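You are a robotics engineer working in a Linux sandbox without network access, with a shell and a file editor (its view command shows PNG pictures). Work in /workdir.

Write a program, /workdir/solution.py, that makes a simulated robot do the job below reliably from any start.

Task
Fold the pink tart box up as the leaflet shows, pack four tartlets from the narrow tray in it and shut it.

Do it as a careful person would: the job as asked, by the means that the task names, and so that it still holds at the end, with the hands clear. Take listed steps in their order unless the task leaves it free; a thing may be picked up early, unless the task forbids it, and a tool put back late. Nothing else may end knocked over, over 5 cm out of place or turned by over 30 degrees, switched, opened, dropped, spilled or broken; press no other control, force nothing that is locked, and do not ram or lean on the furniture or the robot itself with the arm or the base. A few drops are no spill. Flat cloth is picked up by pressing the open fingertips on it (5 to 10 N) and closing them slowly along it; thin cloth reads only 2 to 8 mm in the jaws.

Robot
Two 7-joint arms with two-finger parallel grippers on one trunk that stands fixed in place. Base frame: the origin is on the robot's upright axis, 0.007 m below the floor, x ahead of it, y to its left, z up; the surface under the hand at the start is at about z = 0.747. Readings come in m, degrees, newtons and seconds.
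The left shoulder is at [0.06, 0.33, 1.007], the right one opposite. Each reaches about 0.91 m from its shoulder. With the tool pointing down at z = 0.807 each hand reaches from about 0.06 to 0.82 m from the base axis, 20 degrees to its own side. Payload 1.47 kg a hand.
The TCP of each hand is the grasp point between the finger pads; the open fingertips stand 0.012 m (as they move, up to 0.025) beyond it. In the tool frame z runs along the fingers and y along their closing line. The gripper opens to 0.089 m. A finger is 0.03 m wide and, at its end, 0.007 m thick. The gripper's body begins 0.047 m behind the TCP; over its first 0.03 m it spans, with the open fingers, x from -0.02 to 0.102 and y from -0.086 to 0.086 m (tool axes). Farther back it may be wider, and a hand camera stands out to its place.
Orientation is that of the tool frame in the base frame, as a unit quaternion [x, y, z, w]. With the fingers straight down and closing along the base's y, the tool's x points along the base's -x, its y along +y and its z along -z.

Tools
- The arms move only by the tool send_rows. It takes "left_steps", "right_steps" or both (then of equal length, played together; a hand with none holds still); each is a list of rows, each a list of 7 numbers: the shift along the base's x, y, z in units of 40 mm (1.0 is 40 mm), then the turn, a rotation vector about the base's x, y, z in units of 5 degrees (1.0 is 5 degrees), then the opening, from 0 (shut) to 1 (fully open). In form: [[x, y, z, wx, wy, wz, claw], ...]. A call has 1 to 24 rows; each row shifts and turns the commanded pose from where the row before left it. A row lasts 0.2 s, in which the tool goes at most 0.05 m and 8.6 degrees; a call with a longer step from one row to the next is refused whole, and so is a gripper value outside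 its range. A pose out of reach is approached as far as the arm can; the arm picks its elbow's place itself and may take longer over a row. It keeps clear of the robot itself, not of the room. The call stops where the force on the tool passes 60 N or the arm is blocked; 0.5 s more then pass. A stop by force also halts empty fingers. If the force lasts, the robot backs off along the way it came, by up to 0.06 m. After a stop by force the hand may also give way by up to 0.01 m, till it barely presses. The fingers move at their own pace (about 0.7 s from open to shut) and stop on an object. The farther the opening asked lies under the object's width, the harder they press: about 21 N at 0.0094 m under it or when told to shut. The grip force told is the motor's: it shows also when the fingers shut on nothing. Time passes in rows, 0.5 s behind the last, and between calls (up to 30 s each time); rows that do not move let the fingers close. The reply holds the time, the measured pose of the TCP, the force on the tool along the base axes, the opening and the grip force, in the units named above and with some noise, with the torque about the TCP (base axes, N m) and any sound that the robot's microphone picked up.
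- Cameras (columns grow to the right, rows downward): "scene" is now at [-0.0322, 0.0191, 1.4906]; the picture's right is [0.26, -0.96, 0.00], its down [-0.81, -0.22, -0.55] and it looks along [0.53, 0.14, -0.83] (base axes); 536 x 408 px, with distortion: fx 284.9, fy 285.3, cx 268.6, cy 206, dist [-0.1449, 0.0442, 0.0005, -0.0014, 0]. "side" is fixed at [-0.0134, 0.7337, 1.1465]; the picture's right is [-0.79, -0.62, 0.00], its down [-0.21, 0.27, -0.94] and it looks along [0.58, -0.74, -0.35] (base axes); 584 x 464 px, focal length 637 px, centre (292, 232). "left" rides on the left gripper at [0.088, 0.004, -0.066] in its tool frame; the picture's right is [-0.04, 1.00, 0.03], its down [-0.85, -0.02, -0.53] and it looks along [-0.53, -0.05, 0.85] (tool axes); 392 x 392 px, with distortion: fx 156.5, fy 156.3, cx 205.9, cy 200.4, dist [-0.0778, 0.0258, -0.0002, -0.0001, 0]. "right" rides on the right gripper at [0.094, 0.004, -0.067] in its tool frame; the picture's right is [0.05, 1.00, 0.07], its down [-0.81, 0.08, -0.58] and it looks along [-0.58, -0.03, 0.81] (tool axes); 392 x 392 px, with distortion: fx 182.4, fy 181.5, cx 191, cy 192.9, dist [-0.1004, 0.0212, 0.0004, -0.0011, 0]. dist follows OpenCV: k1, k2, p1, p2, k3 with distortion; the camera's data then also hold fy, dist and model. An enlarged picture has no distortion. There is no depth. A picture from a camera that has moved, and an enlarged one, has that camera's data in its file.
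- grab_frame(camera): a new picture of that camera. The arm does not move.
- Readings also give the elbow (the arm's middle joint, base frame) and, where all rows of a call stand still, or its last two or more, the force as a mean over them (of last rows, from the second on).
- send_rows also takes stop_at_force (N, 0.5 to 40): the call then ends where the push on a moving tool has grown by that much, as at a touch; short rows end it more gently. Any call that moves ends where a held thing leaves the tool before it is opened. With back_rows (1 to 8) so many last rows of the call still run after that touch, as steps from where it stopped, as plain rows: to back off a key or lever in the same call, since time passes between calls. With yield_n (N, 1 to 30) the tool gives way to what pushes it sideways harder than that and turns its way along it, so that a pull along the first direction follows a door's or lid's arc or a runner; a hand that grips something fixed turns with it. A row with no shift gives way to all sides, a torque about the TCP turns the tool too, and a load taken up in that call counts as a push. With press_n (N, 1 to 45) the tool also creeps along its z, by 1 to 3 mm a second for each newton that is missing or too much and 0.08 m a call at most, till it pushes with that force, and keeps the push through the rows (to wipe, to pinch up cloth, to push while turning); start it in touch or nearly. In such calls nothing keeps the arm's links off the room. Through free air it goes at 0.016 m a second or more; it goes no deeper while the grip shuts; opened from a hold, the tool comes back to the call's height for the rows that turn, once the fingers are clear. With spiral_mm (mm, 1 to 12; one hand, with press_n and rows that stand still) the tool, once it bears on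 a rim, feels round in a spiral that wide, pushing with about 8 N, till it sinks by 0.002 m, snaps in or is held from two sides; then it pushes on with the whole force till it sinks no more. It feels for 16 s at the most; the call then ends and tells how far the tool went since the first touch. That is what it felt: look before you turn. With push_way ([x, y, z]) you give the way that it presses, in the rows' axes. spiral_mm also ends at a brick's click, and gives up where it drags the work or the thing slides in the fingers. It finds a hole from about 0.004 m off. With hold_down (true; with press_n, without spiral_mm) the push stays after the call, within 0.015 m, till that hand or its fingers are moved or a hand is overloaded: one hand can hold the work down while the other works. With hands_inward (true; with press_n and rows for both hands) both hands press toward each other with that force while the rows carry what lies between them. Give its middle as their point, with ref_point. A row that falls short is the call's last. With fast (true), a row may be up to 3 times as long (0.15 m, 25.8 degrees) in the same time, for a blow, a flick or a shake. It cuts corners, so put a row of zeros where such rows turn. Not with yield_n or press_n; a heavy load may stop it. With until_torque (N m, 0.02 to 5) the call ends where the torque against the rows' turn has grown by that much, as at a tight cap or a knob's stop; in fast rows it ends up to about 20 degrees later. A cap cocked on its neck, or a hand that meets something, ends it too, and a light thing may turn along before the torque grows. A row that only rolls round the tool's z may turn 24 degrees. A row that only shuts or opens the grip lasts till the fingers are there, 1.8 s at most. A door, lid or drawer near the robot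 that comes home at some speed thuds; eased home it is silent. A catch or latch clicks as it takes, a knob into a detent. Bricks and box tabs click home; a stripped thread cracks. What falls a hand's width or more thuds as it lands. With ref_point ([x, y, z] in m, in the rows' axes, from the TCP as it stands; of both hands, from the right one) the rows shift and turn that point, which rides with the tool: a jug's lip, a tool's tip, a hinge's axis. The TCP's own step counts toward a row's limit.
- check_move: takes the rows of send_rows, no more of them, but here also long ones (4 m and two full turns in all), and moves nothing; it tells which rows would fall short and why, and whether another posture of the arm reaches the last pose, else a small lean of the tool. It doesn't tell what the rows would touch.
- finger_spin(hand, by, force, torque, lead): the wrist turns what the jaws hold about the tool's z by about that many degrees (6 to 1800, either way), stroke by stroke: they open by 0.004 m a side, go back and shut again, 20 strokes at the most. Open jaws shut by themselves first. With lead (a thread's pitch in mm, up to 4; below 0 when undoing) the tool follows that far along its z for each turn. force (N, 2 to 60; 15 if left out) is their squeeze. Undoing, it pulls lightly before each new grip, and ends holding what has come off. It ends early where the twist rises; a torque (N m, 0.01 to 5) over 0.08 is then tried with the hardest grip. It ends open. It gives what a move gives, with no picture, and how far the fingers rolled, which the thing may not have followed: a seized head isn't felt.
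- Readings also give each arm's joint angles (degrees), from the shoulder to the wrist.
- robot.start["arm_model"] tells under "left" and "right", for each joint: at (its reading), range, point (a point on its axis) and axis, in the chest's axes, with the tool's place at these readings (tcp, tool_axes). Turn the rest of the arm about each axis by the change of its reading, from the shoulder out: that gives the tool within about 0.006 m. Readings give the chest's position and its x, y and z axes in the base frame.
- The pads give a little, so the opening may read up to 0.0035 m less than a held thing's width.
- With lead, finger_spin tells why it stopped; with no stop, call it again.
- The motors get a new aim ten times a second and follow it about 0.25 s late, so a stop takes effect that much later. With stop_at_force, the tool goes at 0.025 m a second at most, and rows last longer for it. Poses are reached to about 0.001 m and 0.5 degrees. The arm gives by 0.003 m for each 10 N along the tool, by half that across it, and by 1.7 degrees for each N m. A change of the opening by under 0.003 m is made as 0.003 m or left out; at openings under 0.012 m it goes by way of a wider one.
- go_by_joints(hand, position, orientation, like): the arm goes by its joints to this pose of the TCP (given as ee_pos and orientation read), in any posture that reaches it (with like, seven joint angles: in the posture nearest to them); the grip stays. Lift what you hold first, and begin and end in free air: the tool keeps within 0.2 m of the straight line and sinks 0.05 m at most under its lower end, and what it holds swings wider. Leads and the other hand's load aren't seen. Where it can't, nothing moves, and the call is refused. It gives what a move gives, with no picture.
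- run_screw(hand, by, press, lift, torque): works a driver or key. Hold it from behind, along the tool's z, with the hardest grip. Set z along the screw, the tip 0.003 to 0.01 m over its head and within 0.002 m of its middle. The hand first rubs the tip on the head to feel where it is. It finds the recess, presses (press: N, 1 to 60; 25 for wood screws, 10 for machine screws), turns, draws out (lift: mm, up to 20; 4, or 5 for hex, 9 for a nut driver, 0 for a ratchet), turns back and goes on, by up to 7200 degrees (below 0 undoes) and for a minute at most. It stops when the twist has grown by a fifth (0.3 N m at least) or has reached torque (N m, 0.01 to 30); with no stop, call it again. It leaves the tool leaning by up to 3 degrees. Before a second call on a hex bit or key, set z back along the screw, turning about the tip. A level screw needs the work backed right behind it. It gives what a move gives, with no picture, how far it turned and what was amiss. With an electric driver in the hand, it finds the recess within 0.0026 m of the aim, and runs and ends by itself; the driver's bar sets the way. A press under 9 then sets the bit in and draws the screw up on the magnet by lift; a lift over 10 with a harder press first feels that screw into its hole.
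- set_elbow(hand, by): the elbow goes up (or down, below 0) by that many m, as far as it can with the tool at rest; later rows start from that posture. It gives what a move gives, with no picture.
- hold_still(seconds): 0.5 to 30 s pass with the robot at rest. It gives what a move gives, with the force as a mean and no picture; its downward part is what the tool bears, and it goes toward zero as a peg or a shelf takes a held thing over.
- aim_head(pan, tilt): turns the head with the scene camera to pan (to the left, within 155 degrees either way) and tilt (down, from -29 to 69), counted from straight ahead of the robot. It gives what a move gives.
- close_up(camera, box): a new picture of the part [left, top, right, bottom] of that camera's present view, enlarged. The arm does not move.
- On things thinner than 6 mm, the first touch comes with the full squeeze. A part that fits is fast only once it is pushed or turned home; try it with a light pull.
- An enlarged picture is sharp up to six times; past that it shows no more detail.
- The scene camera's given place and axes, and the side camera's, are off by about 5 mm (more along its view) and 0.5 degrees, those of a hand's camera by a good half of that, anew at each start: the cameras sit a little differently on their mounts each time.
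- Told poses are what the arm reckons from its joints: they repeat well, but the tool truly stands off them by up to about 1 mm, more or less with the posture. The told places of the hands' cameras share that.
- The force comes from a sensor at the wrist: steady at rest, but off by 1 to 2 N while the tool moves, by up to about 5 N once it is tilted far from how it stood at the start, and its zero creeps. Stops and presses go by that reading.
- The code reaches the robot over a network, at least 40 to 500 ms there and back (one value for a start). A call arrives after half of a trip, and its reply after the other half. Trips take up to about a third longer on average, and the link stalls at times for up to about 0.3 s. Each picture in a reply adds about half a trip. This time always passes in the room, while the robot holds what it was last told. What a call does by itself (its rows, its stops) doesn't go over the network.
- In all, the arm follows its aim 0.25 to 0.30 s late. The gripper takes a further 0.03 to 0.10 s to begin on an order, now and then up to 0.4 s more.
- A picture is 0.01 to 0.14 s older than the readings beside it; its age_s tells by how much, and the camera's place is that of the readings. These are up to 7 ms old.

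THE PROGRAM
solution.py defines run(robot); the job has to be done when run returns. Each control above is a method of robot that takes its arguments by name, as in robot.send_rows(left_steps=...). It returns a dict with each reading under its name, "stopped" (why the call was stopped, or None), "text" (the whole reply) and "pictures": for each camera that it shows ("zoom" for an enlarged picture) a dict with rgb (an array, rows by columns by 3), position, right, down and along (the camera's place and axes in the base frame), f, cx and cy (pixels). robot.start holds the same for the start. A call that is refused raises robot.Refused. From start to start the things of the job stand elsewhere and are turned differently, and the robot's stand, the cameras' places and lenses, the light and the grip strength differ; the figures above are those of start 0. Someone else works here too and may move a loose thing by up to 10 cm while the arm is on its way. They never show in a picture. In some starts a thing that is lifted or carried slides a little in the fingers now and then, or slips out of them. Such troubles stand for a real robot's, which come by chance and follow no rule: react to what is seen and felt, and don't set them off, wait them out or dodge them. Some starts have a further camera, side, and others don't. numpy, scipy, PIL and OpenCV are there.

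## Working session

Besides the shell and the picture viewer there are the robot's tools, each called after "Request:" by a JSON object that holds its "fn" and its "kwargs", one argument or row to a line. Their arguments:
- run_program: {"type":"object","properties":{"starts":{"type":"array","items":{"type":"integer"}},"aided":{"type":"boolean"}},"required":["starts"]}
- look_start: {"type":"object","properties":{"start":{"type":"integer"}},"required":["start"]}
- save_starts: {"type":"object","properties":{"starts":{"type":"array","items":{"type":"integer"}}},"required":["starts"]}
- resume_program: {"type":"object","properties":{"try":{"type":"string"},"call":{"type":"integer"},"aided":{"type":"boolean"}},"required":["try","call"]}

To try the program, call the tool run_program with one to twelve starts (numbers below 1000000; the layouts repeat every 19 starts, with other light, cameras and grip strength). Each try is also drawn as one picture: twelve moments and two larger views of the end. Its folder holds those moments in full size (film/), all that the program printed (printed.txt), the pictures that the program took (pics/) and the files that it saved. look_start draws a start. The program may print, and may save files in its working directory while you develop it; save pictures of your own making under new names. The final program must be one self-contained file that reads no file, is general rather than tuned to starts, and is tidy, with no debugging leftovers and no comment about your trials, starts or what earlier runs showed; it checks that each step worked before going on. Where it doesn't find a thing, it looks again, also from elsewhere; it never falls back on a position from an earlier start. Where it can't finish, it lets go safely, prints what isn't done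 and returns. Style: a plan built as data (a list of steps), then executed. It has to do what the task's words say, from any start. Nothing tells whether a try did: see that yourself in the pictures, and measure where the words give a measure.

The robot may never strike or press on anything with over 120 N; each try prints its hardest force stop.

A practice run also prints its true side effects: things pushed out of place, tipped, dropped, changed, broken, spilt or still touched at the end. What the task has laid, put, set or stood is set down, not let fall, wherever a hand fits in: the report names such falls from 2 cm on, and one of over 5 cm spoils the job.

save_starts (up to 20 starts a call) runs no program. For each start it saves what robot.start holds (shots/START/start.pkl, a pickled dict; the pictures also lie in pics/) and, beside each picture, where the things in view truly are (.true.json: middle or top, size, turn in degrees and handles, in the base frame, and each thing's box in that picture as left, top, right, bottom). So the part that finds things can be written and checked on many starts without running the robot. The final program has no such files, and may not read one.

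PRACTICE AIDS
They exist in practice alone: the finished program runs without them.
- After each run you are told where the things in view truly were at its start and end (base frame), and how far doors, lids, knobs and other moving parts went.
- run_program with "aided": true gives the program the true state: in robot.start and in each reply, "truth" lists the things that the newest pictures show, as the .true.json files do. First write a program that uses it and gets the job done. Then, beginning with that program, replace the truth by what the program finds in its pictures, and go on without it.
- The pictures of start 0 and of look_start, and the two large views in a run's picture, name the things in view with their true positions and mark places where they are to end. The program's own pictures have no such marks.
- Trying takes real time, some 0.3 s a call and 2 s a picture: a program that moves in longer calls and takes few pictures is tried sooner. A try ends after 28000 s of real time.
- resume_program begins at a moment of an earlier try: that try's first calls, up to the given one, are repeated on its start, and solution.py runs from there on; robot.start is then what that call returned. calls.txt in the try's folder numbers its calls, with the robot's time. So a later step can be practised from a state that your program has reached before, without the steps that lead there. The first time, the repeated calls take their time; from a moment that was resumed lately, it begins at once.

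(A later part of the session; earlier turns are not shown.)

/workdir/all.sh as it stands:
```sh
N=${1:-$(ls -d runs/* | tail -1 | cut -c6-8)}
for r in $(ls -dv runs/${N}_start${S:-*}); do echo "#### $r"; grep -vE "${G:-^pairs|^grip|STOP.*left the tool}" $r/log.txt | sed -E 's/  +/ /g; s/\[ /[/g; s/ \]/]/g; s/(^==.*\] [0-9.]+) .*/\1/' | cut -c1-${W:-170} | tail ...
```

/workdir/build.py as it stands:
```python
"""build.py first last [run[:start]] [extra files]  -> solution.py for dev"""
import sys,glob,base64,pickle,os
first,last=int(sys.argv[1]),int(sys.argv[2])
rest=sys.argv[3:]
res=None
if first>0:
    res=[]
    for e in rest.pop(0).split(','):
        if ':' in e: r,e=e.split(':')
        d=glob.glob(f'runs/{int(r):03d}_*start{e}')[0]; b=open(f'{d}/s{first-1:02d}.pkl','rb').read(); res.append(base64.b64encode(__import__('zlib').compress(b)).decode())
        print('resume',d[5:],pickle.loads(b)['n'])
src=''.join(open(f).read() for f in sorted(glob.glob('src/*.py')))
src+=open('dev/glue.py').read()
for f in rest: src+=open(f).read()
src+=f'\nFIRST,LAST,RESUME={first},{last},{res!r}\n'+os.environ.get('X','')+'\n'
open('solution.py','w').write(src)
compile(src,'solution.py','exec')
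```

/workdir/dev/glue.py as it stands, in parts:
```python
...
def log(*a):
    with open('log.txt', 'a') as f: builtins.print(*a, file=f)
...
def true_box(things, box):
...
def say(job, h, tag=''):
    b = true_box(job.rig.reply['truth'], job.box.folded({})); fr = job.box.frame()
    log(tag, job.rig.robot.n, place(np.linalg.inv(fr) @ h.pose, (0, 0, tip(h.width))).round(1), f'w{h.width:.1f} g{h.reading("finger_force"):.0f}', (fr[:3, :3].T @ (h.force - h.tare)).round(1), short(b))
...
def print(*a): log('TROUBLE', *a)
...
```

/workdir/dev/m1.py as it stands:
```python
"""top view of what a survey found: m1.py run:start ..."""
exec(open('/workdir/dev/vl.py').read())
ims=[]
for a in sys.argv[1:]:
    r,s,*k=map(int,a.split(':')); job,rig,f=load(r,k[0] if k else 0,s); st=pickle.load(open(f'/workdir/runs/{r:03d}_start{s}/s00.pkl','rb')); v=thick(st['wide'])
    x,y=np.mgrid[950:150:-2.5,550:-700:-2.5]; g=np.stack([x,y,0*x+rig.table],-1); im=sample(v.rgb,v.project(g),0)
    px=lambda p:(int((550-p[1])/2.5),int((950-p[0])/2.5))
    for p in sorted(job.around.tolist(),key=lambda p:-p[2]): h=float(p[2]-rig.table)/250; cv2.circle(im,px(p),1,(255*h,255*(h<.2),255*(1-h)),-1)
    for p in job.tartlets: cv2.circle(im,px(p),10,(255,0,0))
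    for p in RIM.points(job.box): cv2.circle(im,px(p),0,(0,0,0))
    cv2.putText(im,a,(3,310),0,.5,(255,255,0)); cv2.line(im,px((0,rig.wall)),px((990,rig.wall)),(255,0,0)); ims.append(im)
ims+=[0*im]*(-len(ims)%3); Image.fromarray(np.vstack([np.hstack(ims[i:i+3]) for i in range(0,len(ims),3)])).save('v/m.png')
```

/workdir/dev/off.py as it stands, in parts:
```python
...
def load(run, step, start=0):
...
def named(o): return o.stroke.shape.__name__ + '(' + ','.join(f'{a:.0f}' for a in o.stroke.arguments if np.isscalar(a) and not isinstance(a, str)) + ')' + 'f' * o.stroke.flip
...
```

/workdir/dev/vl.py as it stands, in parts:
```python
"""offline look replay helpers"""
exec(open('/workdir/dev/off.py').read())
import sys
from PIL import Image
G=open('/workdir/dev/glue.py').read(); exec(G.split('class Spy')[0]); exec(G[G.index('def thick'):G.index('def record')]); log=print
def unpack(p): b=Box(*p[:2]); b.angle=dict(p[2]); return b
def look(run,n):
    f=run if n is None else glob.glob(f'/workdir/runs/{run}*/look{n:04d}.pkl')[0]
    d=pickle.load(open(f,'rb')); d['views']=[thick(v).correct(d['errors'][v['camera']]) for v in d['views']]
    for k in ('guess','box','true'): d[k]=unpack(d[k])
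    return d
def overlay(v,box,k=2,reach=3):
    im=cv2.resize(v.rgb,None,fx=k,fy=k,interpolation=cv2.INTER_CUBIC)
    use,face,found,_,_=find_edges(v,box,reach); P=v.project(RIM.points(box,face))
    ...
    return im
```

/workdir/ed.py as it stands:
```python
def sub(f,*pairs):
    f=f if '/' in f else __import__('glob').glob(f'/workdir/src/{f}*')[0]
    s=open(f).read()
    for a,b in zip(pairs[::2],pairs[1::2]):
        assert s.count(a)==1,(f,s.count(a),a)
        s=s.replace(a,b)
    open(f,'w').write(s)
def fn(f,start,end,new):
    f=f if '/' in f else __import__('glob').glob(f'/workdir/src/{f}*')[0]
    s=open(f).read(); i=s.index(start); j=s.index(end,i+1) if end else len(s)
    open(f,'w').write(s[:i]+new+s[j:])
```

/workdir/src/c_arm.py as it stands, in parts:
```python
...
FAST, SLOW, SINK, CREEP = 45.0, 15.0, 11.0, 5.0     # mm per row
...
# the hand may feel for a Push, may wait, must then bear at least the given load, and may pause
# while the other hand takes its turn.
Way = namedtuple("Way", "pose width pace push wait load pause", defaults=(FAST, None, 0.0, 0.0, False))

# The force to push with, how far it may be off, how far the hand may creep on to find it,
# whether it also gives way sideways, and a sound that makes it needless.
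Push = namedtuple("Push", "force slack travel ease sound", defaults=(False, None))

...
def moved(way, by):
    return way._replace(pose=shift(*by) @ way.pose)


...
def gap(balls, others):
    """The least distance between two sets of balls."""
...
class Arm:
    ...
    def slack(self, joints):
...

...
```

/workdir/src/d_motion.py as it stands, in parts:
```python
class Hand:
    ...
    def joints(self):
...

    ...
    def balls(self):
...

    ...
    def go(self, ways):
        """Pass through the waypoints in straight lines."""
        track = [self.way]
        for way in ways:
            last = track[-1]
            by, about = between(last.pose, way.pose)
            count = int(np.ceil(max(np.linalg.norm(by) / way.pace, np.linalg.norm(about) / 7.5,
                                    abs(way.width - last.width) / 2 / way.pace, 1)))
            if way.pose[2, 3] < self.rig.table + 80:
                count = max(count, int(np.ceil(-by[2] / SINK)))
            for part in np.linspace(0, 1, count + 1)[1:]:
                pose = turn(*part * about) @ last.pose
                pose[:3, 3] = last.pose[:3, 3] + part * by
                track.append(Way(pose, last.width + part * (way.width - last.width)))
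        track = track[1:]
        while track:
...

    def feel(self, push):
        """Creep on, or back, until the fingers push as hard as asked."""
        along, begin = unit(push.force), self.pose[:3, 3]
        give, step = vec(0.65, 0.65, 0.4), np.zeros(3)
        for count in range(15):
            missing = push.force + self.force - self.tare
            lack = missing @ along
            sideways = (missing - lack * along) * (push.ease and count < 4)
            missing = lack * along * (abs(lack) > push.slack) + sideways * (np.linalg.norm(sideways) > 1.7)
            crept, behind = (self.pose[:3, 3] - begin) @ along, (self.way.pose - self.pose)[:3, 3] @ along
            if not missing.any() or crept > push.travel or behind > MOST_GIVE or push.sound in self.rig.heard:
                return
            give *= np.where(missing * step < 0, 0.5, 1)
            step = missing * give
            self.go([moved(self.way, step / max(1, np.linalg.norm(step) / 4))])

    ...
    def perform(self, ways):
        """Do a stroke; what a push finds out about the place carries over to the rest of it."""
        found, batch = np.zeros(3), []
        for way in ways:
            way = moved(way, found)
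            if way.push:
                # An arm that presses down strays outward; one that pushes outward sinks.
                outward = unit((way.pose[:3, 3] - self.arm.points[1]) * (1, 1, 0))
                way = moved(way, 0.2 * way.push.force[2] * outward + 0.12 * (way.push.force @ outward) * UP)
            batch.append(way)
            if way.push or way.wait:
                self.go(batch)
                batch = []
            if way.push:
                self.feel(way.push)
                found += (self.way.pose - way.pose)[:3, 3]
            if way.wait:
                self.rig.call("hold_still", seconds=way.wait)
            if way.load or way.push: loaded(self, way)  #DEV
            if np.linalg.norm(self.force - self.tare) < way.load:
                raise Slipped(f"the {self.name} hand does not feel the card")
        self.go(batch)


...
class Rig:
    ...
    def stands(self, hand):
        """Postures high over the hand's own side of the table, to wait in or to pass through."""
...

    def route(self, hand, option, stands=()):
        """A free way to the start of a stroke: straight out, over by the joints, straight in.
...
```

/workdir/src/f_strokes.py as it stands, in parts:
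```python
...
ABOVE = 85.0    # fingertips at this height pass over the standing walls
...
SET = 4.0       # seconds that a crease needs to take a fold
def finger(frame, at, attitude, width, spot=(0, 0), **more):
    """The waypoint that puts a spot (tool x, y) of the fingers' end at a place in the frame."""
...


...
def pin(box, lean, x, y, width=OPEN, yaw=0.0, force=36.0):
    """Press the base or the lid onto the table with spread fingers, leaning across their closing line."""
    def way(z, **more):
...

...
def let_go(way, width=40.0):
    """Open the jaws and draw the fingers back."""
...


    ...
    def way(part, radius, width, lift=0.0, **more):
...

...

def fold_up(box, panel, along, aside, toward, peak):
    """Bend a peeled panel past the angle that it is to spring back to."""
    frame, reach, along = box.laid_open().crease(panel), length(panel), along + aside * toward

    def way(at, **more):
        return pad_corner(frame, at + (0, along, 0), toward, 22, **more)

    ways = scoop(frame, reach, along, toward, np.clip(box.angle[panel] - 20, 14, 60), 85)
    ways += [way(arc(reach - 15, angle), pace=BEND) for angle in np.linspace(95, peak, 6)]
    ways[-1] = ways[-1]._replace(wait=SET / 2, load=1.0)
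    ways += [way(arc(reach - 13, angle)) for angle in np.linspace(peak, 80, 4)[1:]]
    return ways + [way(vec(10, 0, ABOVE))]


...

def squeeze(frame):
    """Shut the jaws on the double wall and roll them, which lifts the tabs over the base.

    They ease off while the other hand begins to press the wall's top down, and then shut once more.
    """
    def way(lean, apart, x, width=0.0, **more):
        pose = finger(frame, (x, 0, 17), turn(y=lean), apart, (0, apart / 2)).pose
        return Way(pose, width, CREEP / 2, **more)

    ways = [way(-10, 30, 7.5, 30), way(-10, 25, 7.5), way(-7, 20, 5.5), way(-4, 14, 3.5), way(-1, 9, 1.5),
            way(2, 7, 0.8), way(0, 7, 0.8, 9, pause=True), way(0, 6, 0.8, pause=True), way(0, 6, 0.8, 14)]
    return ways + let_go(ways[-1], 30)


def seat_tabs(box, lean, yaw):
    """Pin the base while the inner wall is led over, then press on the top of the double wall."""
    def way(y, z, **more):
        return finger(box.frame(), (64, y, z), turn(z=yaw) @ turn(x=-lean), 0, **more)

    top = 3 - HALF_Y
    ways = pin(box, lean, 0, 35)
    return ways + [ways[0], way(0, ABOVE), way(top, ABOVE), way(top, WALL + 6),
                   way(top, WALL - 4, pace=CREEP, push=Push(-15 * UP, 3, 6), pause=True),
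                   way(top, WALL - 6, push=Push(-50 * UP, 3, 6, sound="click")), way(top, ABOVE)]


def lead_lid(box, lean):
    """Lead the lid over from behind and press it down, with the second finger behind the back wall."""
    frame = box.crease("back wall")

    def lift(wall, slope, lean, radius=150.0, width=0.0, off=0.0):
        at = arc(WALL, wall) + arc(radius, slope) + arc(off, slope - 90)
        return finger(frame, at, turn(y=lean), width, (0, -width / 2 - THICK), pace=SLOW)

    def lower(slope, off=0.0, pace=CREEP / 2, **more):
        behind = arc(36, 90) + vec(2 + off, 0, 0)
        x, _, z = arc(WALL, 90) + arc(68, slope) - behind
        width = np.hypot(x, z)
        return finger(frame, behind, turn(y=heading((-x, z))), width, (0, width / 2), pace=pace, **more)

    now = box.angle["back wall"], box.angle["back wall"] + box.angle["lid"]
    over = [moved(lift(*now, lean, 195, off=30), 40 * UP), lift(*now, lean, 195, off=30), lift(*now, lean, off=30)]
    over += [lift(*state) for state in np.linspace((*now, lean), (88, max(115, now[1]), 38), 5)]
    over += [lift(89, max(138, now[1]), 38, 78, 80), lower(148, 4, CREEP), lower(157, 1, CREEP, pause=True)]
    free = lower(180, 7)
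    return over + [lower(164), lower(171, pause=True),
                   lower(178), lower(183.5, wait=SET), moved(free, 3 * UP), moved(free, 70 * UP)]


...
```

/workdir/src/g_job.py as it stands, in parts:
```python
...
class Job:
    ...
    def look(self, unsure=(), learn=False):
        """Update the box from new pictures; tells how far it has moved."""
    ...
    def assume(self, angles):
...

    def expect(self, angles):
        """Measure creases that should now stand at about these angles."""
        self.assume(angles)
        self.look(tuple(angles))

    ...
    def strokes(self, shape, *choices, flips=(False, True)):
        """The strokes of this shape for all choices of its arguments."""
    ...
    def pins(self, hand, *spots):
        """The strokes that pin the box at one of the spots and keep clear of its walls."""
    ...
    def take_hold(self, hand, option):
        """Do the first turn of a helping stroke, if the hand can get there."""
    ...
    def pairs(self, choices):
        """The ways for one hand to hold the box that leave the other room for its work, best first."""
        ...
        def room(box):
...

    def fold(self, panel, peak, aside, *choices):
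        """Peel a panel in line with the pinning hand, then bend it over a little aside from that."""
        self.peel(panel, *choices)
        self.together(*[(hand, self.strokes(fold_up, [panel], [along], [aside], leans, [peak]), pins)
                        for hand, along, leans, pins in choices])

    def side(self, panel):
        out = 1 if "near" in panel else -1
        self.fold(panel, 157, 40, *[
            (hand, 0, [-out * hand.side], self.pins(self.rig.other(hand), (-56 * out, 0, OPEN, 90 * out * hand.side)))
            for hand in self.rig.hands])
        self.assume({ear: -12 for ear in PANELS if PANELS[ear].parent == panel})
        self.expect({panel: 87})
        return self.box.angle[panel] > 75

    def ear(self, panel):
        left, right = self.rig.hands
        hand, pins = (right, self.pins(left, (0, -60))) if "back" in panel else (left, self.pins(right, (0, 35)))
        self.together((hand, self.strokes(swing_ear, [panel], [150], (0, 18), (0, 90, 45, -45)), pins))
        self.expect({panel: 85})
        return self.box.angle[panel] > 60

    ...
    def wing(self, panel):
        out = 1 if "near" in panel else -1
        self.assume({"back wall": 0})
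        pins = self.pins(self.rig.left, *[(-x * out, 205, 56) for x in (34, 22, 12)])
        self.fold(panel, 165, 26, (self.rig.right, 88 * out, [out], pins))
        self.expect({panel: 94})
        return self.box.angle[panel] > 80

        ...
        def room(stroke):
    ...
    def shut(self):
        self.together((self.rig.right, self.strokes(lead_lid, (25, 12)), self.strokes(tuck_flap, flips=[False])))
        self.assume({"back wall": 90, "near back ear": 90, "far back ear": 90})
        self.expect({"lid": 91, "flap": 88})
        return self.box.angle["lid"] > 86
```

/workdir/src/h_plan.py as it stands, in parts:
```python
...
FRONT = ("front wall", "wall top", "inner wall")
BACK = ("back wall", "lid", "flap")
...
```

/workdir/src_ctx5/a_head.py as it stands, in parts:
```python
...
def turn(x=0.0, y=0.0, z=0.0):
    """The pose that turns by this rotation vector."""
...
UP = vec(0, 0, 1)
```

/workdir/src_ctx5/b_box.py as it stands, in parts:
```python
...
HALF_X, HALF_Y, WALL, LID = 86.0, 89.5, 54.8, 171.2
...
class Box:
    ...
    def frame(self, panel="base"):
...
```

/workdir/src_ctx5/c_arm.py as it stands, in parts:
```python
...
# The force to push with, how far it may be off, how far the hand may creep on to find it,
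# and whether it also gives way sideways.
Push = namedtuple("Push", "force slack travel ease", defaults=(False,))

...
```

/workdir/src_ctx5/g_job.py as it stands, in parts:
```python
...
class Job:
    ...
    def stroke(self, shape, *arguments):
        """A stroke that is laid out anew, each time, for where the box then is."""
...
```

View /workdir/v/a.png

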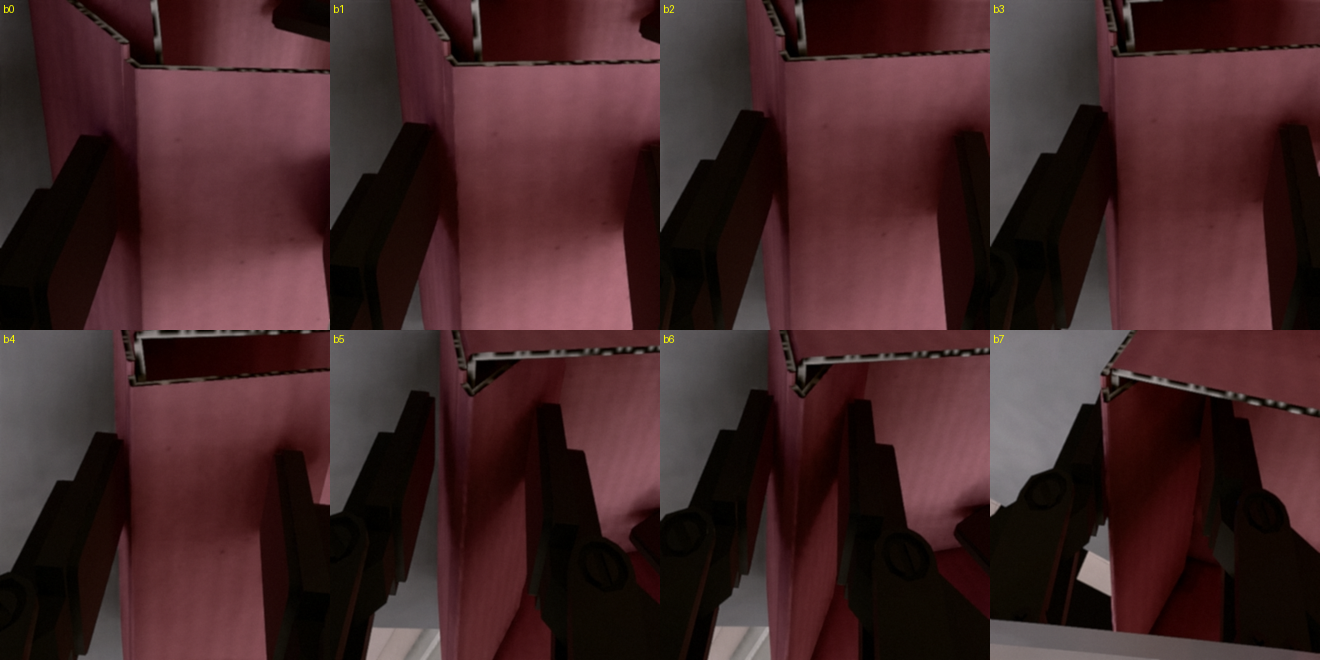

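```bash
cd /workdir
for f in runs/0{6,7,8}*/log.txt; do x=$(grep -oE '\)1[45][0-9.]+ +look.* (ns|fs)=[0-9]+/[0-9]+' $f | sed -E 's/look.*\] //; s/  +/ /g' | tr '\n' ' '); [ -n "$x" ] && echo "${f:5:12} $x"; done | tail -32; for s in 25 26 33; do sed -n '/== 8/,/== 9/p' runs/081_start$s/log.txt | grep -vE '^$|^pairs|look|== 8' | cut -c1-150; done
```

```text
065_start12/ )148.7 fs=85/86 )148.4 fs=86/80 
079_start0/l )150.9 ns=79/84 )148.9 fs=80/83 
079_start1/l )150.4 ns=81/84 )147.5 fs=82/82 
079_start3/l )150.4 ns=86/84 
079_start6/l )150.5 ns=89/84 
079_start7/l )150.3 ns=84/84 )147.4 fs=82/82 )147.7 fs=82/76 
081_start20/ )149.1 ns=106/83 )148.2 fs=80/83 
081_start21/ )150.3 ns=88/84 )148.8 fs=82/83 
081_start22/ )150.2 ns=86/84 )149.9 fs=77/83 
081_start25/ )150.4 ns=86/84 )148.6 fs=80/83 
081_start26/ )150.3 ns=84/85 )149.3 fs=82/84 
081_start28/ )150.8 ns=80/84 )149.0 fs=81/83 
081_start32/ )149.7 ns=94/83 )148.5 fs=76/83 
081_start33/ )149.6 ns=87/83 )149.1 fs=83/83 
(0.2,36.4)28.4/0.4/55.5 (1.4,13.5)90.3/53.8/121.1 (12.2,49.0)90.1/63.0/117.0 TROUBLE lock the inner wall over the ears: the tabs did not click
(1.0,37.7)51.8/33.1/74.1 (3.6,15.2)90.0/65.3/109.4 (10.3,47.2)90.0/72.0/108.3 TROUBLE lock the inner wall over the ears: the tabs did not click
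(1.6,39.8)51.9/37.7/73.2 (3.4,15.7)90.1/72.8/104.2 (12.4,47.6)90.0/80.3/100.1 TROUBLE lock the inner wall over the ears: the tabs did not click
(0.2,38.9)89.7/74.3/104.8 (2.4,12.3)89.9/68.7/108.2 (15.9,50.0)89.6/87.8/92.7   ! 450 heard: click, click
== 9 lock the inner wall over the ears True t=796 real=1645 call=455 [ 438.6 -206.7  746.6] 176.6 ns=89 fs=89 nfe=90 nbe=85 ffe=90 fbe=86 fw=90 wt=88 
(1.4,33.4)30.7/1.4/57.7 (2.2,13.5)90.1/54.0/120.9 (17.6,45.7)90.0/67.6/112.6 TROUBLE lock the inner wall over the ears: the tabs did not click
(0.7,32.7)51.6/35.3/73.0 (1.8,12.7)89.9/65.9/109.2 (15.5,46.4)89.6/87.9/92.6   ! 331 heard: click, click
== 9 lock the inner wall over the ears True t=607 real=1393 call=336 [516.9 -10.3 742.1] 191.3 ns=89 fs=89 nfe=90 nbe=119 ffe=90 fbe=86 fw=90 wt=88 iw
(0.8,34.8)33.0/1.4/56.1 (0.7,14.1)90.3/58.2/116.8 (5.3,47.5)90.0/75.3/105.1 TROUBLE lock the inner wall over the ears: the tabs did not click
  STOP stopped in row 4 (left hand): the arm was blocked (hand on the other arm); the commanded pose is now the measured one
TROUBLE lock the inner wall over the ears: the left hand stopped in row 4 (left hand): the arm was blocked (hand on the other arm); the commanded pose
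  STOP stopped in row 4 (left hand): the arm was blocked (hand on the other arm); the commanded pose is now the measured one
TROUBLE lock the inner wall over the ears: the left hand stopped in row 4 (left hand): the arm was blocked (hand on the other arm); the commanded pose
(0.8,33.6)89.7/73.8/105.2 (1.6,12.7)89.6/74.3/102.6   ! 341 heard: click, click
(5.0,43.5)90.1/88.3/92.2 == 9 lock the inner wall over the ears True t=506 real=1155 call=347 [ 468.6 -235.7  750.1] 201.1 ns=89 fs=89 nfe=90 nbe=85 f
```

```bash
cd /workdir && cat > dev/x.py <<'E'

def extra(job):
    rig = job.rig; L, R = rig.hands; job.touched = FRONT
    L.tare = R.tare = np.zeros(3)
    job.box = true_box(rig.reply['truth'], job.box)
    A = job.box.middle[0] < 510
    for w in (13, 0 if A else 8.7):
        L.go([L.way._replace(width=w)] * 2); say(job, L, f'w{w}')
    R.go([moved(R.way, -10 * UP)._replace(pace=CREEP)]); say(job, R, 'R')
    R.feel(Push(-45 * UP, 3, 8, sound='click')); say(job, R, 'R')
    for w in (7.5, 0, 7.5, 0) if A else (0, 7.5, 0):
        L.go([L.way._replace(width=w)] * 2); say(job, L, f'w{w}')
    for k in range(4):
        if 'click' in rig.heard: break
        R.go([moved(R.way, 6 * UP)]); say(job, R, 'R')
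E
python3 build.py 31 8 84:20,83:21 dev/x.py
```

```text
resume 084_start20 316
resume 083_start21 336
```

Request:
{"fn": "resume_program", "kwargs": {
  "try": "084_start20",
  "call": 316,
  "aided": true
}}

```text
start 20: the program ran to its end; ended at 503 s after 11 calls; force stops 0; side effects: party box front is still touched; party box roll is still touched; party box inner is still touched; picture: runs/088_start20/film.png
truly, at the start (base frame, m): pink tart box middle [0.572, -0.136, 0.736], turned 169.0 degrees; tartlet middle [0.664, 0.092, 0.751], turned 82.0 degrees; pink tart box inside top [0.572, -0.137, 0.737], turned 169.0 degrees; tartlet middle [0.792, 0.076, 0.751], turned 159.0 degrees; tartlet middle [0.729, 0.104, 0.751], turned 52.0 degrees; tartlet middle [0.569, 0.149, 0.751], turned 33.0 degrees; seal ring middle [0.444, 0.247, 0.739], turned -107.0 degrees; pump barrel middle [0.56, 0.252, 0.761], turned -99.0 degrees; drip tray middle [0.476, 0.337, 0.744], turned -93.0 degrees; plunger spring middle [0.618, 0.214, 0.748], turned -84.0 degrees; pink tart box right side middle [0.461, -0.115, 0.736], turned to -0.0 degrees (shut 90.0, open 0.0); plunger knob middle [0.621, 0.296, 0.749], turned 115.0 degrees; pink tart box right front ear middle [0.483, -0.001, 0.736], turned to -0.0 degrees (shut 90.0, open 0.0); pink tart box right back ear middle [0.44, -0.229, 0.736], turned to 0.0 degrees (shut 90.0, open 0.0); pink tart box inner wall middle [0.604, 0.036, 0.736], turned to -0.0 degrees (shut 90.0, open 0.0); pink tart box wall top middle [0.599, 0.008, 0.736], turned to -0.0 degrees (shut 90.0, open 0.0)
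truly, at the end (base frame, m): pink tart box middle [0.534, -0.149, 0.736], turned -163.0 degrees; tartlet middle [0.664, 0.092, 0.751], turned 82.0 degrees; pink tart box inside top [0.534, -0.15, 0.737], turned -163.0 degrees; tartlet middle [0.792, 0.076, 0.751], turned 159.0 degrees; tartlet middle [0.729, 0.104, 0.751], turned 52.0 degrees; tartlet middle [0.569, 0.149, 0.751], turned 33.0 degrees; pink tart box left front ear middle [0.562, -0.049, 0.763], turned to 89.6 degrees (shut 90.0, open 0.0); pink tart box wall top middle [0.507, -0.066, 0.79], turned to 96.7 degrees (shut 90.0, open 0.0); pink tart box front wall middle [0.507, -0.064, 0.764], turned to 89.6 degrees (shut 90.0, open 0.0); pink tart box inner wall middle [0.508, -0.068, 0.763], turned to 83.8 degrees (shut 90.0, open 0.0); pink tart box right side middle [0.451, -0.175, 0.763], turned to 89.8 degrees (shut 90.0, open 0.0); pink tart box left side middle [0.616, -0.123, 0.764], turned to 89.8 degrees (shut 90.0, open 0.0); pink tart box right back ear middle [0.505, -0.251, 0.763], turned to 87.5 degrees (shut 90.0, open 0.0); pink tart box left back ear middle [0.615, -0.218, 0.763], turned to 83.9 degrees (shut 90.0, open 0.0); pink tart box back wall middle [0.569, -0.261, 0.736], turned to -0.0 degrees (shut 90.0, open 0.0); narrow tray middle [0.696, 0.108, 0.739], turned -102.0 degrees
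truly, parts that move: pink tart box right side turns from 90 (shut) to 0 (open) degrees: -0 at the start, -0 to 89.8 on the way, 89.8 at the end; pink tart box right front ear turns from 90 (shut) to 0 (open) degrees: -0 at the start, -0 to 89.9 on the way, 89.6 at the end; pink tart box right back ear turns from 90 (shut) to 0 (open) degrees: 0 at the start, 0 to 87.6 on the way, 87.5 at the end; pink tart box inner wall turns from 90 (shut) to 0 (open) degrees: -0 at the start, -0 to 125.9 on the way, 83.8 at the end; pink tart box wall top turns from 90 (shut) to 0 (open) degrees: -0 at the start, -0 to 96.7 on the way, 96.7 at the end; pink tart box left front ear turns from 90 (shut) to 0 (open) degrees: 89.9 at the start, 89.6 to 89.9 on the way, 89.6 at the end; pink tart box front wall turns from 90 (shut) to 0 (open) degrees: 90.3 at the start, 89.6 to 90.4 on the way, 89.6 at the end; pink tart box left side turns from 90 (shut) to 0 (open) degrees: 88.2 at the start, 88.1 to 89.8 on the way, 89.8 at the end
```

Request:
{"fn": "resume_program", "kwargs": {
  "try": "083_start21",
  "call": 336,
  "aided": true
}}

```text
start 21: the program ran to its end; ended at 493 s after 16 calls; force stops 0; side effects: party box front is still touched; party box inner is still touched; picture: runs/089_start21/film.png
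truly, at the start (base frame, m): pink tart box middle [0.516, -0.158, 0.734], turned 163.0 degrees; tartlet middle [0.7, 0.127, 0.748], turned -165.0 degrees; pink tart box inside top [0.516, -0.159, 0.735], turned 163.0 degrees; tartlet middle [0.578, 0.19, 0.748], turned 14.0 degrees; tartlet middle [0.778, 0.099, 0.748], turned 109.0 degrees; tartlet middle [0.63, 0.149, 0.748], turned 11.0 degrees; pink tart box right side middle [0.408, -0.124, 0.734], turned to -0.0 degrees (shut 90.0, open 0.0); seal ring middle [0.504, 0.264, 0.737], turned -70.0 degrees; pink tart box right front ear middle [0.443, -0.013, 0.734], turned to -0.0 degrees (shut 90.0, open 0.0); pink tart box right back ear middle [0.375, -0.235, 0.734], turned to 0.0 degrees (shut 90.0, open 0.0); pump barrel middle [0.591, 0.317, 0.758], turned -117.0 degrees; pink tart box front wall middle [0.551, -0.046, 0.734], turned to -0.0 degrees (shut 90.0, open 0.0); pink tart box wall top middle [0.56, -0.018, 0.734], turned to -0.0 degrees (shut 90.0, open 0.0); pink tart box back wall middle [0.482, -0.269, 0.734], turned to -0.0 degrees (shut 90.0, open 0.0); drip tray middle [0.533, 0.419, 0.742], turned -154.0 degrees; pink tart box inner wall middle [0.568, 0.01, 0.734], turned to -0.0 degrees (shut 90.0, open 0.0)
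truly, at the end (base frame, m): pink tart box middle [0.496, -0.089, 0.734], turned -160.0 degrees; tartlet middle [0.7, 0.127, 0.748], turned -165.0 degrees; pink tart box inside top [0.497, -0.09, 0.735], turned -160.0 degrees; tartlet middle [0.578, 0.19, 0.748], turned 14.0 degrees; tartlet middle [0.778, 0.099, 0.748], turned 109.0 degrees; tartlet middle [0.63, 0.149, 0.748], turned 11.0 degrees; pink tart box left front ear middle [0.521, 0.012, 0.761], turned to 89.6 degrees (shut 90.0, open 0.0); pink tart box inner wall middle [0.468, -0.009, 0.763], turned to 105.5 degrees (shut 90.0, open 0.0); pink tart box wall top middle [0.467, -0.007, 0.789], turned to 74.8 degrees (shut 90.0, open 0.0); pink tart box front wall middle [0.466, -0.005, 0.761], turned to 89.9 degrees (shut 90.0, open 0.0); pink tart box right front ear middle [0.413, -0.026, 0.761], turned to 89.6 degrees (shut 90.0, open 0.0); pink tart box right side middle [0.415, -0.118, 0.761], turned to 88.8 degrees (shut 90.0, open 0.0); pink tart box left side middle [0.578, -0.06, 0.761], turned to 88.8 degrees (shut 90.0, open 0.0); pink tart box left back ear middle [0.581, -0.155, 0.761], turned to 83.4 degrees (shut 90.0, open 0.0); pink tart box right back ear middle [0.454, -0.227, 0.761], turned to 1.2 degrees (shut 90.0, open 0.0); pink tart box back wall middle [0.535, -0.199, 0.734], turned to -0.3 degrees (shut 90.0, open 0.0)
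truly, parts that move: pink tart box right side turns from 90 (shut) to 0 (open) degrees: -0 at the start, -0 to 88.9 on the way, 88.8 at the end; pink tart box right front ear turns from 90 (shut) to 0 (open) degrees: -0 at the start, -0 to 95.1 on the way, 89.6 at the end; pink tart box right back ear turns from 90 (shut) to 0 (open) degrees: 0 at the start, 0 to 1.2 on the way, 1.2 at the end; pink tart box front wall turns from 90 (shut) to 0 (open) degrees: -0 at the start, -0 to 91 on the way, 89.9 at the end; pink tart box wall top turns from 90 (shut) to 0 (open) degrees: -0 at the start, -0 to 75.2 on the way, 74.8 at the end; pink tart box back wall turns from 90 (shut) to 0 (open) degrees: -0 at the start, -1.3 to -0 on the way, -0.3 at the end; pink tart box inner wall turns from 90 (shut) to 0 (open) degrees: -0 at the start, -0 to 127.5 on the way, 105.5 at the end; pink tart box left back ear turns from 90 (shut) to 0 (open) degrees: 83.5 at the start, 83.4 to 83.5 on the way, 83.4 at the end
```

```bash
cd /workdir; for r in 088 089; do W=200 T=200 G='^$' bash all.sh $r | sed -E 's/(nbe|fbe|nfe|ffe|fs)=[-0-9]+ //g'; done
```

```text
#### runs/088_start20
w13 318 [-47.8 -86.9 16.9] w13.7 g0 [-0.1 -0.6 0.8] [533.1 -147.2 735.8] 198.5 ns=88 fw=90 wt=46 iw=122
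w8.7 319 [-47.6 -86.9 16.9] w8.4 g3 [-0. -0.7 -0.1] [532.8 -149.1 736.] 198.0 ns=88 fw=90 wt=50 iw=126
R 320 [61.1 -86.3 57.1] w0.0 g23 [4.8 1.4 13.9] [532.9 -149. 736.2] 198.0 ns=88 fw=90 wt=52 iw=124
R 324 [60.9 -86. 55.1] w0.0 g23 [18.9 3.7 42.1] [533.2 -149. 735.9] 197.9 ns=89 fw=90 wt=74 iw=104
w0 325 [-48.2 -88.1 17.2] w6.5 g27 [-2. -3.4 -0.3] [533.3 -149. 736.3] 197.7 ns=89 fw=90 wt=76 iw=104
 ! 326 heard: click, click
w7.5 326 [-45.9 -87.5 17.8] w7.6 g2 [2. -5.2 2.3] [533.5 -148.8 736.2] 197.7 ns=90 fw=90 wt=97 iw=84 bw=-1
w0 327 [-46.3 -87.7 17.7] w6.5 g28 [1.7 -5.5 1.5] [533.6 -149.3 735.7] 197.4 ns=90 fw=90 wt=97 iw=84
#### runs/089_start21
w13 338 [-45.8 -84.3 16.6] w13.7 g1 [-0.2 1. 2.] [494.4 -87.4 733.6] 199.9 ns=88 fw=90 wt=47 iw=122
w0 339 [-44.9 -84.8 15.8] w6.1 g28 [0. -0.5 1.8] [494.2 -89.9 734.4] 200.0 ns=88 fw=90 wt=52 iw=128 bw=-1
R 340 [65.1 -84.3 56.7] w0.0 g20 [7.4 2.6 15.5] [494.3 -89.8 734.5] 200.0 ns=88 fw=90 wt=53 iw=127 bw=-1
R 344 [63.3 -84.6 56.3] w0.0 g21 [19.9 5.9 44.8] [495.7 -88.6 734.3] 199.9 ns=88 fw=90 wt=55 iw=124
w7.5 345 [-43.3 -84.8 15.7] w8.0 g9 [2.3 -1.8 1.] [495.8 -88.5 734.5] 200.0 ns=89 fw=90 wt=74 iw=104 bw=-1
w0 346 [-43.5 -84.8 15.7] w8.0 g9 [1.9 -1.4 0.4] [496.2 -88.6 733.7] 200.0 ns=89 fw=90 wt=74 iw=104
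w7.5 347 [-44.4 -85.1 16.7] w8.0 g2 [-0.1 -0.9 0.3] [496.1 -88.5 734.4] 199.9 ns=89 fw=90 wt=74 iw=104 bw=-1
w0 348 [-44.7 -85.5 16.7] w6.5 g26 [0.9 -2.6 2.] [496.2 -88.7 734.3] 199.7 ns=89 fw=90 wt=75 iw=105 bw=-1
R 349 [62.4 -84.1 55.1] w0.0 g21 [10.3 3.4 27.8] [496.3 -88.9 734.1] 199.7 ns=89 fw=90 wt=75 iw=105 bw=-1
R 350 [62.4 -83.9 55.3] w0.0 g21 [4.9 3.5 15.5] [496.4 -88.9 733.7] 199.6 ns=89 fw=90 wt=75 iw=105 bw=-1
R 351 [63.1 -83. 56.2] w0.0 g21 [-1.3 2.4 3.7] [496.3 -89.1 733.5] 199.5 ns=89 fw=90 wt=75 iw=105
R 352 [65.6 -84.2 59.4] w0.0 g21 [0.4 0.9 0.1] [496.3 -89.1 733.5] 199.5 ns=89 fw=90 wt=75 iw=106
```

```bash
cd /workdir
python3 - <<'E'
import glob,re,numpy as np
for d in sorted(glob.glob('runs/079_*')+glob.glob('runs/081_*')):
    L=open(d+'/log.txt').read()
    c={int(a):int(b) for a,b in re.findall(r'== (\d+) .*?call=(\d+)',L)}
    if 7 not in c: continue
    rows=[l for l in open(d+'/calls_log.txt') if c[3]<int(l.split()[0])<=c[7]]
    out=[]
    for i,l in enumerate(rows):
        if 'hold_still' in l:
            h=1 if rows[i-1].split()[3]=='L' else 3
            f=lambda l:np.array(re.findall(r'\[(.*?)\]',l)[h].split(),float)
            out.append(f'{np.linalg.norm(f(rows[i-1])-f(rows[i+1])):.1f}>{np.linalg.norm(f(l)-f(rows[i+1])):.1f}')
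    print(d[5:],*out)
E
```

```text
079_start0 0.6>0.4 0.6>0.4 1.0>1.0 0.7>0.5
079_start1 0.5>0.4 0.4>0.4 1.9>0.4 0.5>0.4
079_start7 0.6>0.5 0.6>0.7 0.2>0.2 0.5>0.3 0.4>0.3
081_start20 31.2>30.6 0.2>0.6 1.1>1.0 0.8>0.9 0.5>0.5
081_start21 3.3>2.9 0.8>0.4 0.7>0.6 0.5>0.4
081_start22 21.3>20.6 0.5>0.6 0.3>0.5 0.6>0.5
081_start25 20.5>21.1 0.5>0.5 0.7>0.8 1.0>0.9
081_start26 30.8>29.9 0.7>0.6 0.4>0.4 0.5>0.6
081_start28 30.7>26.9 0.4>0.4 0.5>0.5 0.7>0.5
081_start32 4.7>4.1 56.8>55.7 0.3>0.4 0.5>0.5 1.1>1.0 0.6>0.6
081_start33 16.5>16.3 0.6>0.6 0.5>0.5 1.3>1.0
```

```bash
cd /workdir && python3 - <<'E'
from ed import *
sub('c_',"""# while the other hand takes its turn.
Way = namedtuple("Way", "pose width pace push wait load pause", defaults=(FAST, None, 0.0, 0.0, False))
""","""# while the other hand takes its turn. The sound, if any, is what the waypoint is meant to bring about.
Way = namedtuple("Way", "pose width pace push wait load pause sound", defaults=(FAST, None, 0.0, 0.0, False, None))
""","""# whether it also gives way sideways, and a sound that makes it needless.
Push = namedtuple("Push", "force slack travel ease sound", defaults=(False, None))""","""# and whether it also gives way sideways.
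Push = namedtuple("Push", "force slack travel ease", defaults=(False,))""")
sub('d_',"def feel(self, push):","def feel(self, push, sound):","or push.sound in self.rig.heard:","or sound in self.rig.heard:","self.feel(way.push)","self.feel(way.push, way.sound)",
"""        for way in ways:
            way = moved(way, found)
""","""        for way in ways:
            if way.sound in self.rig.heard:
                continue
            way = moved(way, found)
""")
fn('f_','def squeeze','def lead_lid','''def squeeze(frame):
    """Shut the jaws on the double wall and roll them, which lifts the tabs over the base.

    Shut jaws bring the tabs over their slots, but only eased ones let the other hand press them in.
    """
    def way(lean, apart, x, width=0.0, **more):
        pose = finger(frame, (x, 0, 17), turn(y=lean), apart, (0, apart / 2)).pose
        return Way(pose, width, CREEP / 2, **more)

    ways = [way(-10, 30, 7.5, 30), way(-10, 25, 7.5), way(-7, 20, 5.5), way(-4, 14, 3.5), way(-1, 9, 1.5),
            way(2, 7, 0.8), way(0, 7, 0.8, 13), way(0, 6, 0.8, 6.3, pause=True)]
    ways += [way(0, 6, 0.8, width, wait=0.5, sound="click") for width in (0, 7, 0, 7, 0, 7.5, 0, 7)]
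    return ways + [way(0, 6, 0.8, 14, wait=SET, pause=True)] + let_go(ways[-1], 70)


def seat_tabs(box, lean, yaw):
    """Pin the base while the inner wall is led over, then press on the top of the double wall."""
    def way(y, z, **more):
        return finger(box.frame(), (64, y, z), turn(z=yaw) @ turn(x=-lean), 0, **more)

    top, push = 3 - HALF_Y, Push(-43 * UP, 3, 7, ease=True)
    ways = pin(box, lean, 0, 35)
    return ways + [ways[0], way(0, ABOVE), way(top, ABOVE), way(top, WALL + 6),
                   way(top, WALL - 14, pace=CREEP, push=push, sound="click", pause=True), way(top, ABOVE)]


''')
sub('f_','def fold_up(box, panel, along, aside, toward, peak):','def fold_up(box, panel, along, aside, toward, peak, wait):','ways[-1]._replace(wait=SET / 2, load=1.0)','ways[-1]._replace(wait=wait, load=1.0)')
sub('g_','def fold(self, panel, peak, aside, *choices):','def fold(self, panel, peak, wait, aside, *choices):','[aside], leans, [peak])','[aside], leans, [peak], [wait])',
'self.fold(panel, 157, 40,','self.fold(panel, 157, 1.5 * SET, 40,','self.fold(panel, 165, 26,','self.fold(panel, 165, SET / 2, 26,',
'''        self.assume(angles)
        self.look(tuple(angles))''','''        self.assume(angles)
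        return self.look(tuple(angles))''','''        self.expect({panel: 85})
        return self.box.angle[panel] > 60''','''        # An ear that jams takes the box along.
        return self.expect({panel: 85}) < 15 and self.box.angle[panel] > 60''',
'''        self.assume({"back wall": 90, "near back ear": 90, "far back ear": 90})
        self.expect({"lid": 91, "flap": 88})
        return self.box.angle["lid"] > 86
''','''        self.assume({"near back ear": 90, "far back ear": 90})
        self.expect({"back wall": 89, "lid": 91, "flap": 88})
        wall, lid, flap = (self.box.angle[panel] for panel in BACK)
        return wall > 83 and wall + lid > 176 and flap > 70
''')
E
sed -n '/== 15/,$p' runs/081_start25/log.txt | sed -E 's/  +/ /g' | cut -c1-150; for s in 26 32 33; do echo; sed -n '/== 15/,$p' runs/081_start$s/log.txt | grep -E 'held|TROUBLE|!' | cut -c1-100; done
```

```text
== 15 make room before the box True t=1163 real=2393 call=651 [ 483. -201.3 746.6] 182.7 ns=89 fs=89 nfe=90 nbe=85 ffe=90 fbe=86 fw=90 wt=88 iw=92 bw=
tartlet [526.2 100. ] [0.3]
tartlet [526.5 100.1] [1.2]

 STOP stopped in row 1 (left hand): the held thing left the tool; the commanded pose is now the measured one
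TROUBLE pack tartlet 1: the left hand stopped in row 1 (left hand): the held thing left the tool; the commanded pose is now the measured one
== 16 pack tartlet 1 True t=1206 real=2446 call=683 [ 483.7 -203.7 746.6] 182.8 ns=89 fs=89 nfe=90 nbe=85 ffe=90 fbe=86 fw=90 wt=88 iw=92 bw=25 l=13 n
tartlet [458. 50.9] [1.7]
tartlet [458.4 49.2] [0.6]
held 37.29999999999999 38.800000000000004 2.9
tartlet [ 517. -167.] [75.3]
TROUBLE pack tartlet 2: the tartlet is not where it should be
tartlet [360.9 62.2] [77.4]
TROUBLE pack tartlet 2: the tartlet is not where it should be
tartlet [304.4 9.7] [4.]
tartlet [304.9 5.7] [1.1]
held 43.49999999999999 43.2 0.9
tartlet [ 516.8 -167. ] [1.1]
== 17 pack tartlet 2 True t=1298 real=2566 call=748 [ 483.6 -203.7 746.6] 182.8 ns=89 fs=89 nfe=90 nbe=85 ffe=90 fbe=86 fw=90 wt=88 iw=92 bw=25 l=13 n
TROUBLE pack tartlet 3: no further tartlet is to be seen
TROUBLE pack tartlet 3: no further tartlet is to be seen
TROUBLE pack tartlet 3: no further tartlet is to be seen
TROUBLE pack tartlet 3: no further tartlet is to be seen
TROUBLE pack tartlet 3: no further tartlet is to be seen
== 18 pack tartlet 3 False t=1305 real=2602 call=783 [ 483.7 -203.7 746.6] 182.8 ns=89 fs=89 nfe=90 nbe=85 ffe=90 fbe=86 fw=90 wt=88 iw=92 bw=25 l=13 

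held 40.39999999999999 40.800000000000004 0.8
TROUBLE pack tartlet 2: the left hand found nothing to grip
  STOP stopped in row 2 (left hand): the held thing left the tool; the commanded pose is now the mea
  STOP stopped in row 2 (left hand): the held thing left the tool; the commanded pose is now the mea
  STOP stopped in row 24 (left hand): the held thing left the tool; the commanded pose is now the me
TROUBLE pack tartlet 2: the left hand stopped in row 24 (left hand): the held thing left the tool; t
  STOP stopped in row 2 (left hand): the held thing left the tool; the commanded pose is now the mea
TROUBLE pack tartlet 3: the left hand found nothing to grip
held 37.29999999999999 37.900000000000006 1.3
  STOP stopped in row 2 (left hand): the held thing left the tool; the commanded pose is now the mea
held 37.29999999999999 37.900000000000006 0.8

held 40.39999999999999 41.5 3.3
held 40.39999999999999 41.5 4.4
held 40.39999999999999 41.5 3.7
  STOP stopped in row 2 (left hand): the held thing left the tool; the commanded pose is now the mea
held 40.39999999999999 42.4 3.6
```

```bash
cd /workdir && time python3 dev/p1.py 81 20,21,22,25,26,28,32,33 4 7 2>&1 | cut -c1-200 | tail -40
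```

```text
20 [ 513. -175.] 182 (8s)
21 [ 472. -117.] 182 (8s)
22 [ 405. -220.] 182 4:FAIL (32s)
25 [ 421. -288.] 182 (8s)
26 [516. -48.] 182 (7s)
28 [ 475. -242.] 182 (8s)
32 [ 480. -113.] 182 (8s)
33 [ 448. -255.] 182 (7s)
real	1m28.335s
user	1m6.428s
sys	0m15.173s
```

```bash
cd /workdir && cat dev/p1.py; python3 dev/p1.py 81 22 4 4 2>&1 | cut -c1-200 | head -20; python3 dev/m1.py 81:22 81:25
```

```text
"""offline planner test: p1.py run start[,start..] [first step] [last]"""
import sys
exec(open('/workdir/dev/off.py').read())
explain()
class Heard(list):
    def __contains__(s,k): return True
Job.sight=lambda s,h,spot: spot
Hand.grip_gently=lambda s: 48.
_fits=Job.fits
def fits(s,goal,choices):
    s.searched=1; keep=s.rig.asked; r=_fits(s,goal,choices); s.rig.asked=keep; return r
Job.fits=fits
def chain(job,rig,f,first,last,verbose=True):
    global log
    out=[]; rig.heard=Heard()
    for i,(name,act,args,_) in list(enumerate(PLAN))[first:last+1]:
        t=time.time(); rig.asked=[]; seen=[]; job.searched=0; b=job.box
        log=lambda *a: seen.append(a) or not verbose or len(seen)>2 or 'pairs' not in a[0] or print('   ',*a)
        try:
            if act is Job.pack:
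                k=np.argmin(job.blocked().any(0)); act(job,*args); S=place(job.box.frame(),SLOTS)
                job.tartlets[np.argmax(np.where(apart(job.tartlets,S)>13,job.tartlets[:,0],0))]=S[k]+22*UP; job.look()
            elif not act(job,*args): out.append(f'{i}:False')
            if b.distance(job.box)>1: out.append(f'{i}{"?"*job.searched}>{job.box.middle[0]:.0f},{job.box.middle[1]:.0f},{job.box.yaw:.0f}')
            if verbose: print(i,name,f'{time.time()-t:.1f}s',job.box.middle.round(),round(job.box.yaw))
        except Trouble as e:
            out.append(f'{i}:FAIL'); 
            if verbose:
                print(i,name,'TROUBLE',e)
                for h,m,n in rig.asked[-4:]:
                    if m and len(m[0]())>1: print('    ',h.name,m[0].shape.__name__,n,len(m[0]())); why(rig,h,m) if n<4 else 0
            if act is Job.pack: break
    return out
if __name__=='__main__':
    first=int(sys.argv[3]) if len(sys.argv)>3 else 1; last=int(sys.argv[4]) if len(sys.argv)>4 else 99
    for s in sys.argv[2].split(','):
        r,_,s=s.rpartition(':'); t=time.time()
        job,rig,f=load(int(r or sys.argv[1]),first-1,int(s)); b=job.box
        print(s,b.middle[:2].round(),round(b.yaw),*chain(job,rig,f,first,last,',' not in sys.argv[2]),f'({time.time()-t:.0f}s)',flush=True)
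    pairs 6.9 right swing_ear(150,18,-45) pin(-20,0,-60) gap 24.0
    pairs 6.9 right swing_ear(150,18,-45) pin(-20,0,-60) gap 24.0
4 turn in the near back ear TROUBLE the hands do not both fit at the box
22 [ 405. -220.] 182 4:FAIL (28s)
```

View /workdir/v/m.png

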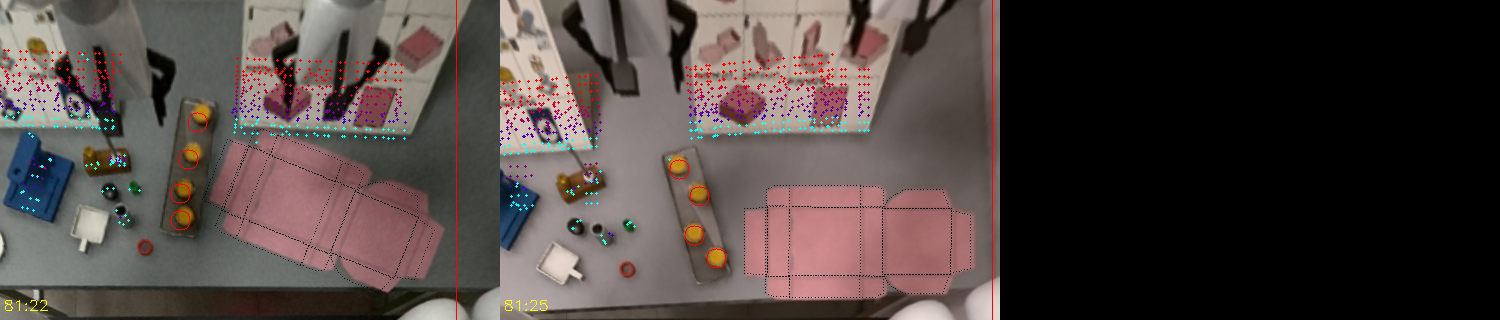

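```bash
cd /workdir && cat > dev/t.py <<'E'
import sys
exec(open('/workdir/dev/off.py').read())
job,rig,f=load(81,3,22)
L,R=rig.hands
ch=[(R,job.strokes(swing_ear,['near back ear'],[150],(0,18),(0,90,45,-45)),job.pins(L,(0,-60)))]
P=job.pairs(ch); print(len(P))
h,works,p=P[0]
for w in works: print(named(w) if 'named' in globals() else w.stroke[2:],round(w.cost,1),w.joints.round(),R.arm.slack(w.joints).round(),gap(w.balls,p.balls[-1]).min().round(),rig.room(w.balls[0]).round())
print(job.take_hold(L,p), R.pose[:3,3].round(), R.joints.round())
st=rig.stands(R)
for w in works: print(rig.route(R,w) is not None, rig.route(R,w,st) is not None)
ch=[(L,job.strokes(swing_ear,['near back ear'],[150],(0,18,-10),(0,90,45,-45)),job.pins(R,(0,250),(0,290)))]
P=job.pairs(ch); print(len(P))
E
python3 dev/t.py 2>&1 | cut -c1-200
```

```text
pairs 6.9 right swing_ear(150,18,-45) pin(-20,0,-60) gap 24.0
31
swing_ear(150,18,-45) 6.4 [   2.    0.  -28.  145. -157.  -46.  -90.] 18.0 24.0 84.0
True [ 430. -430. 1116.] [ -16.  -18.    1.  110.    0.   87. -105.]
False False
pairs 2.3 left swing_ear(150,-10,90)f pin(20,0,250)f gap 24.0
33
```

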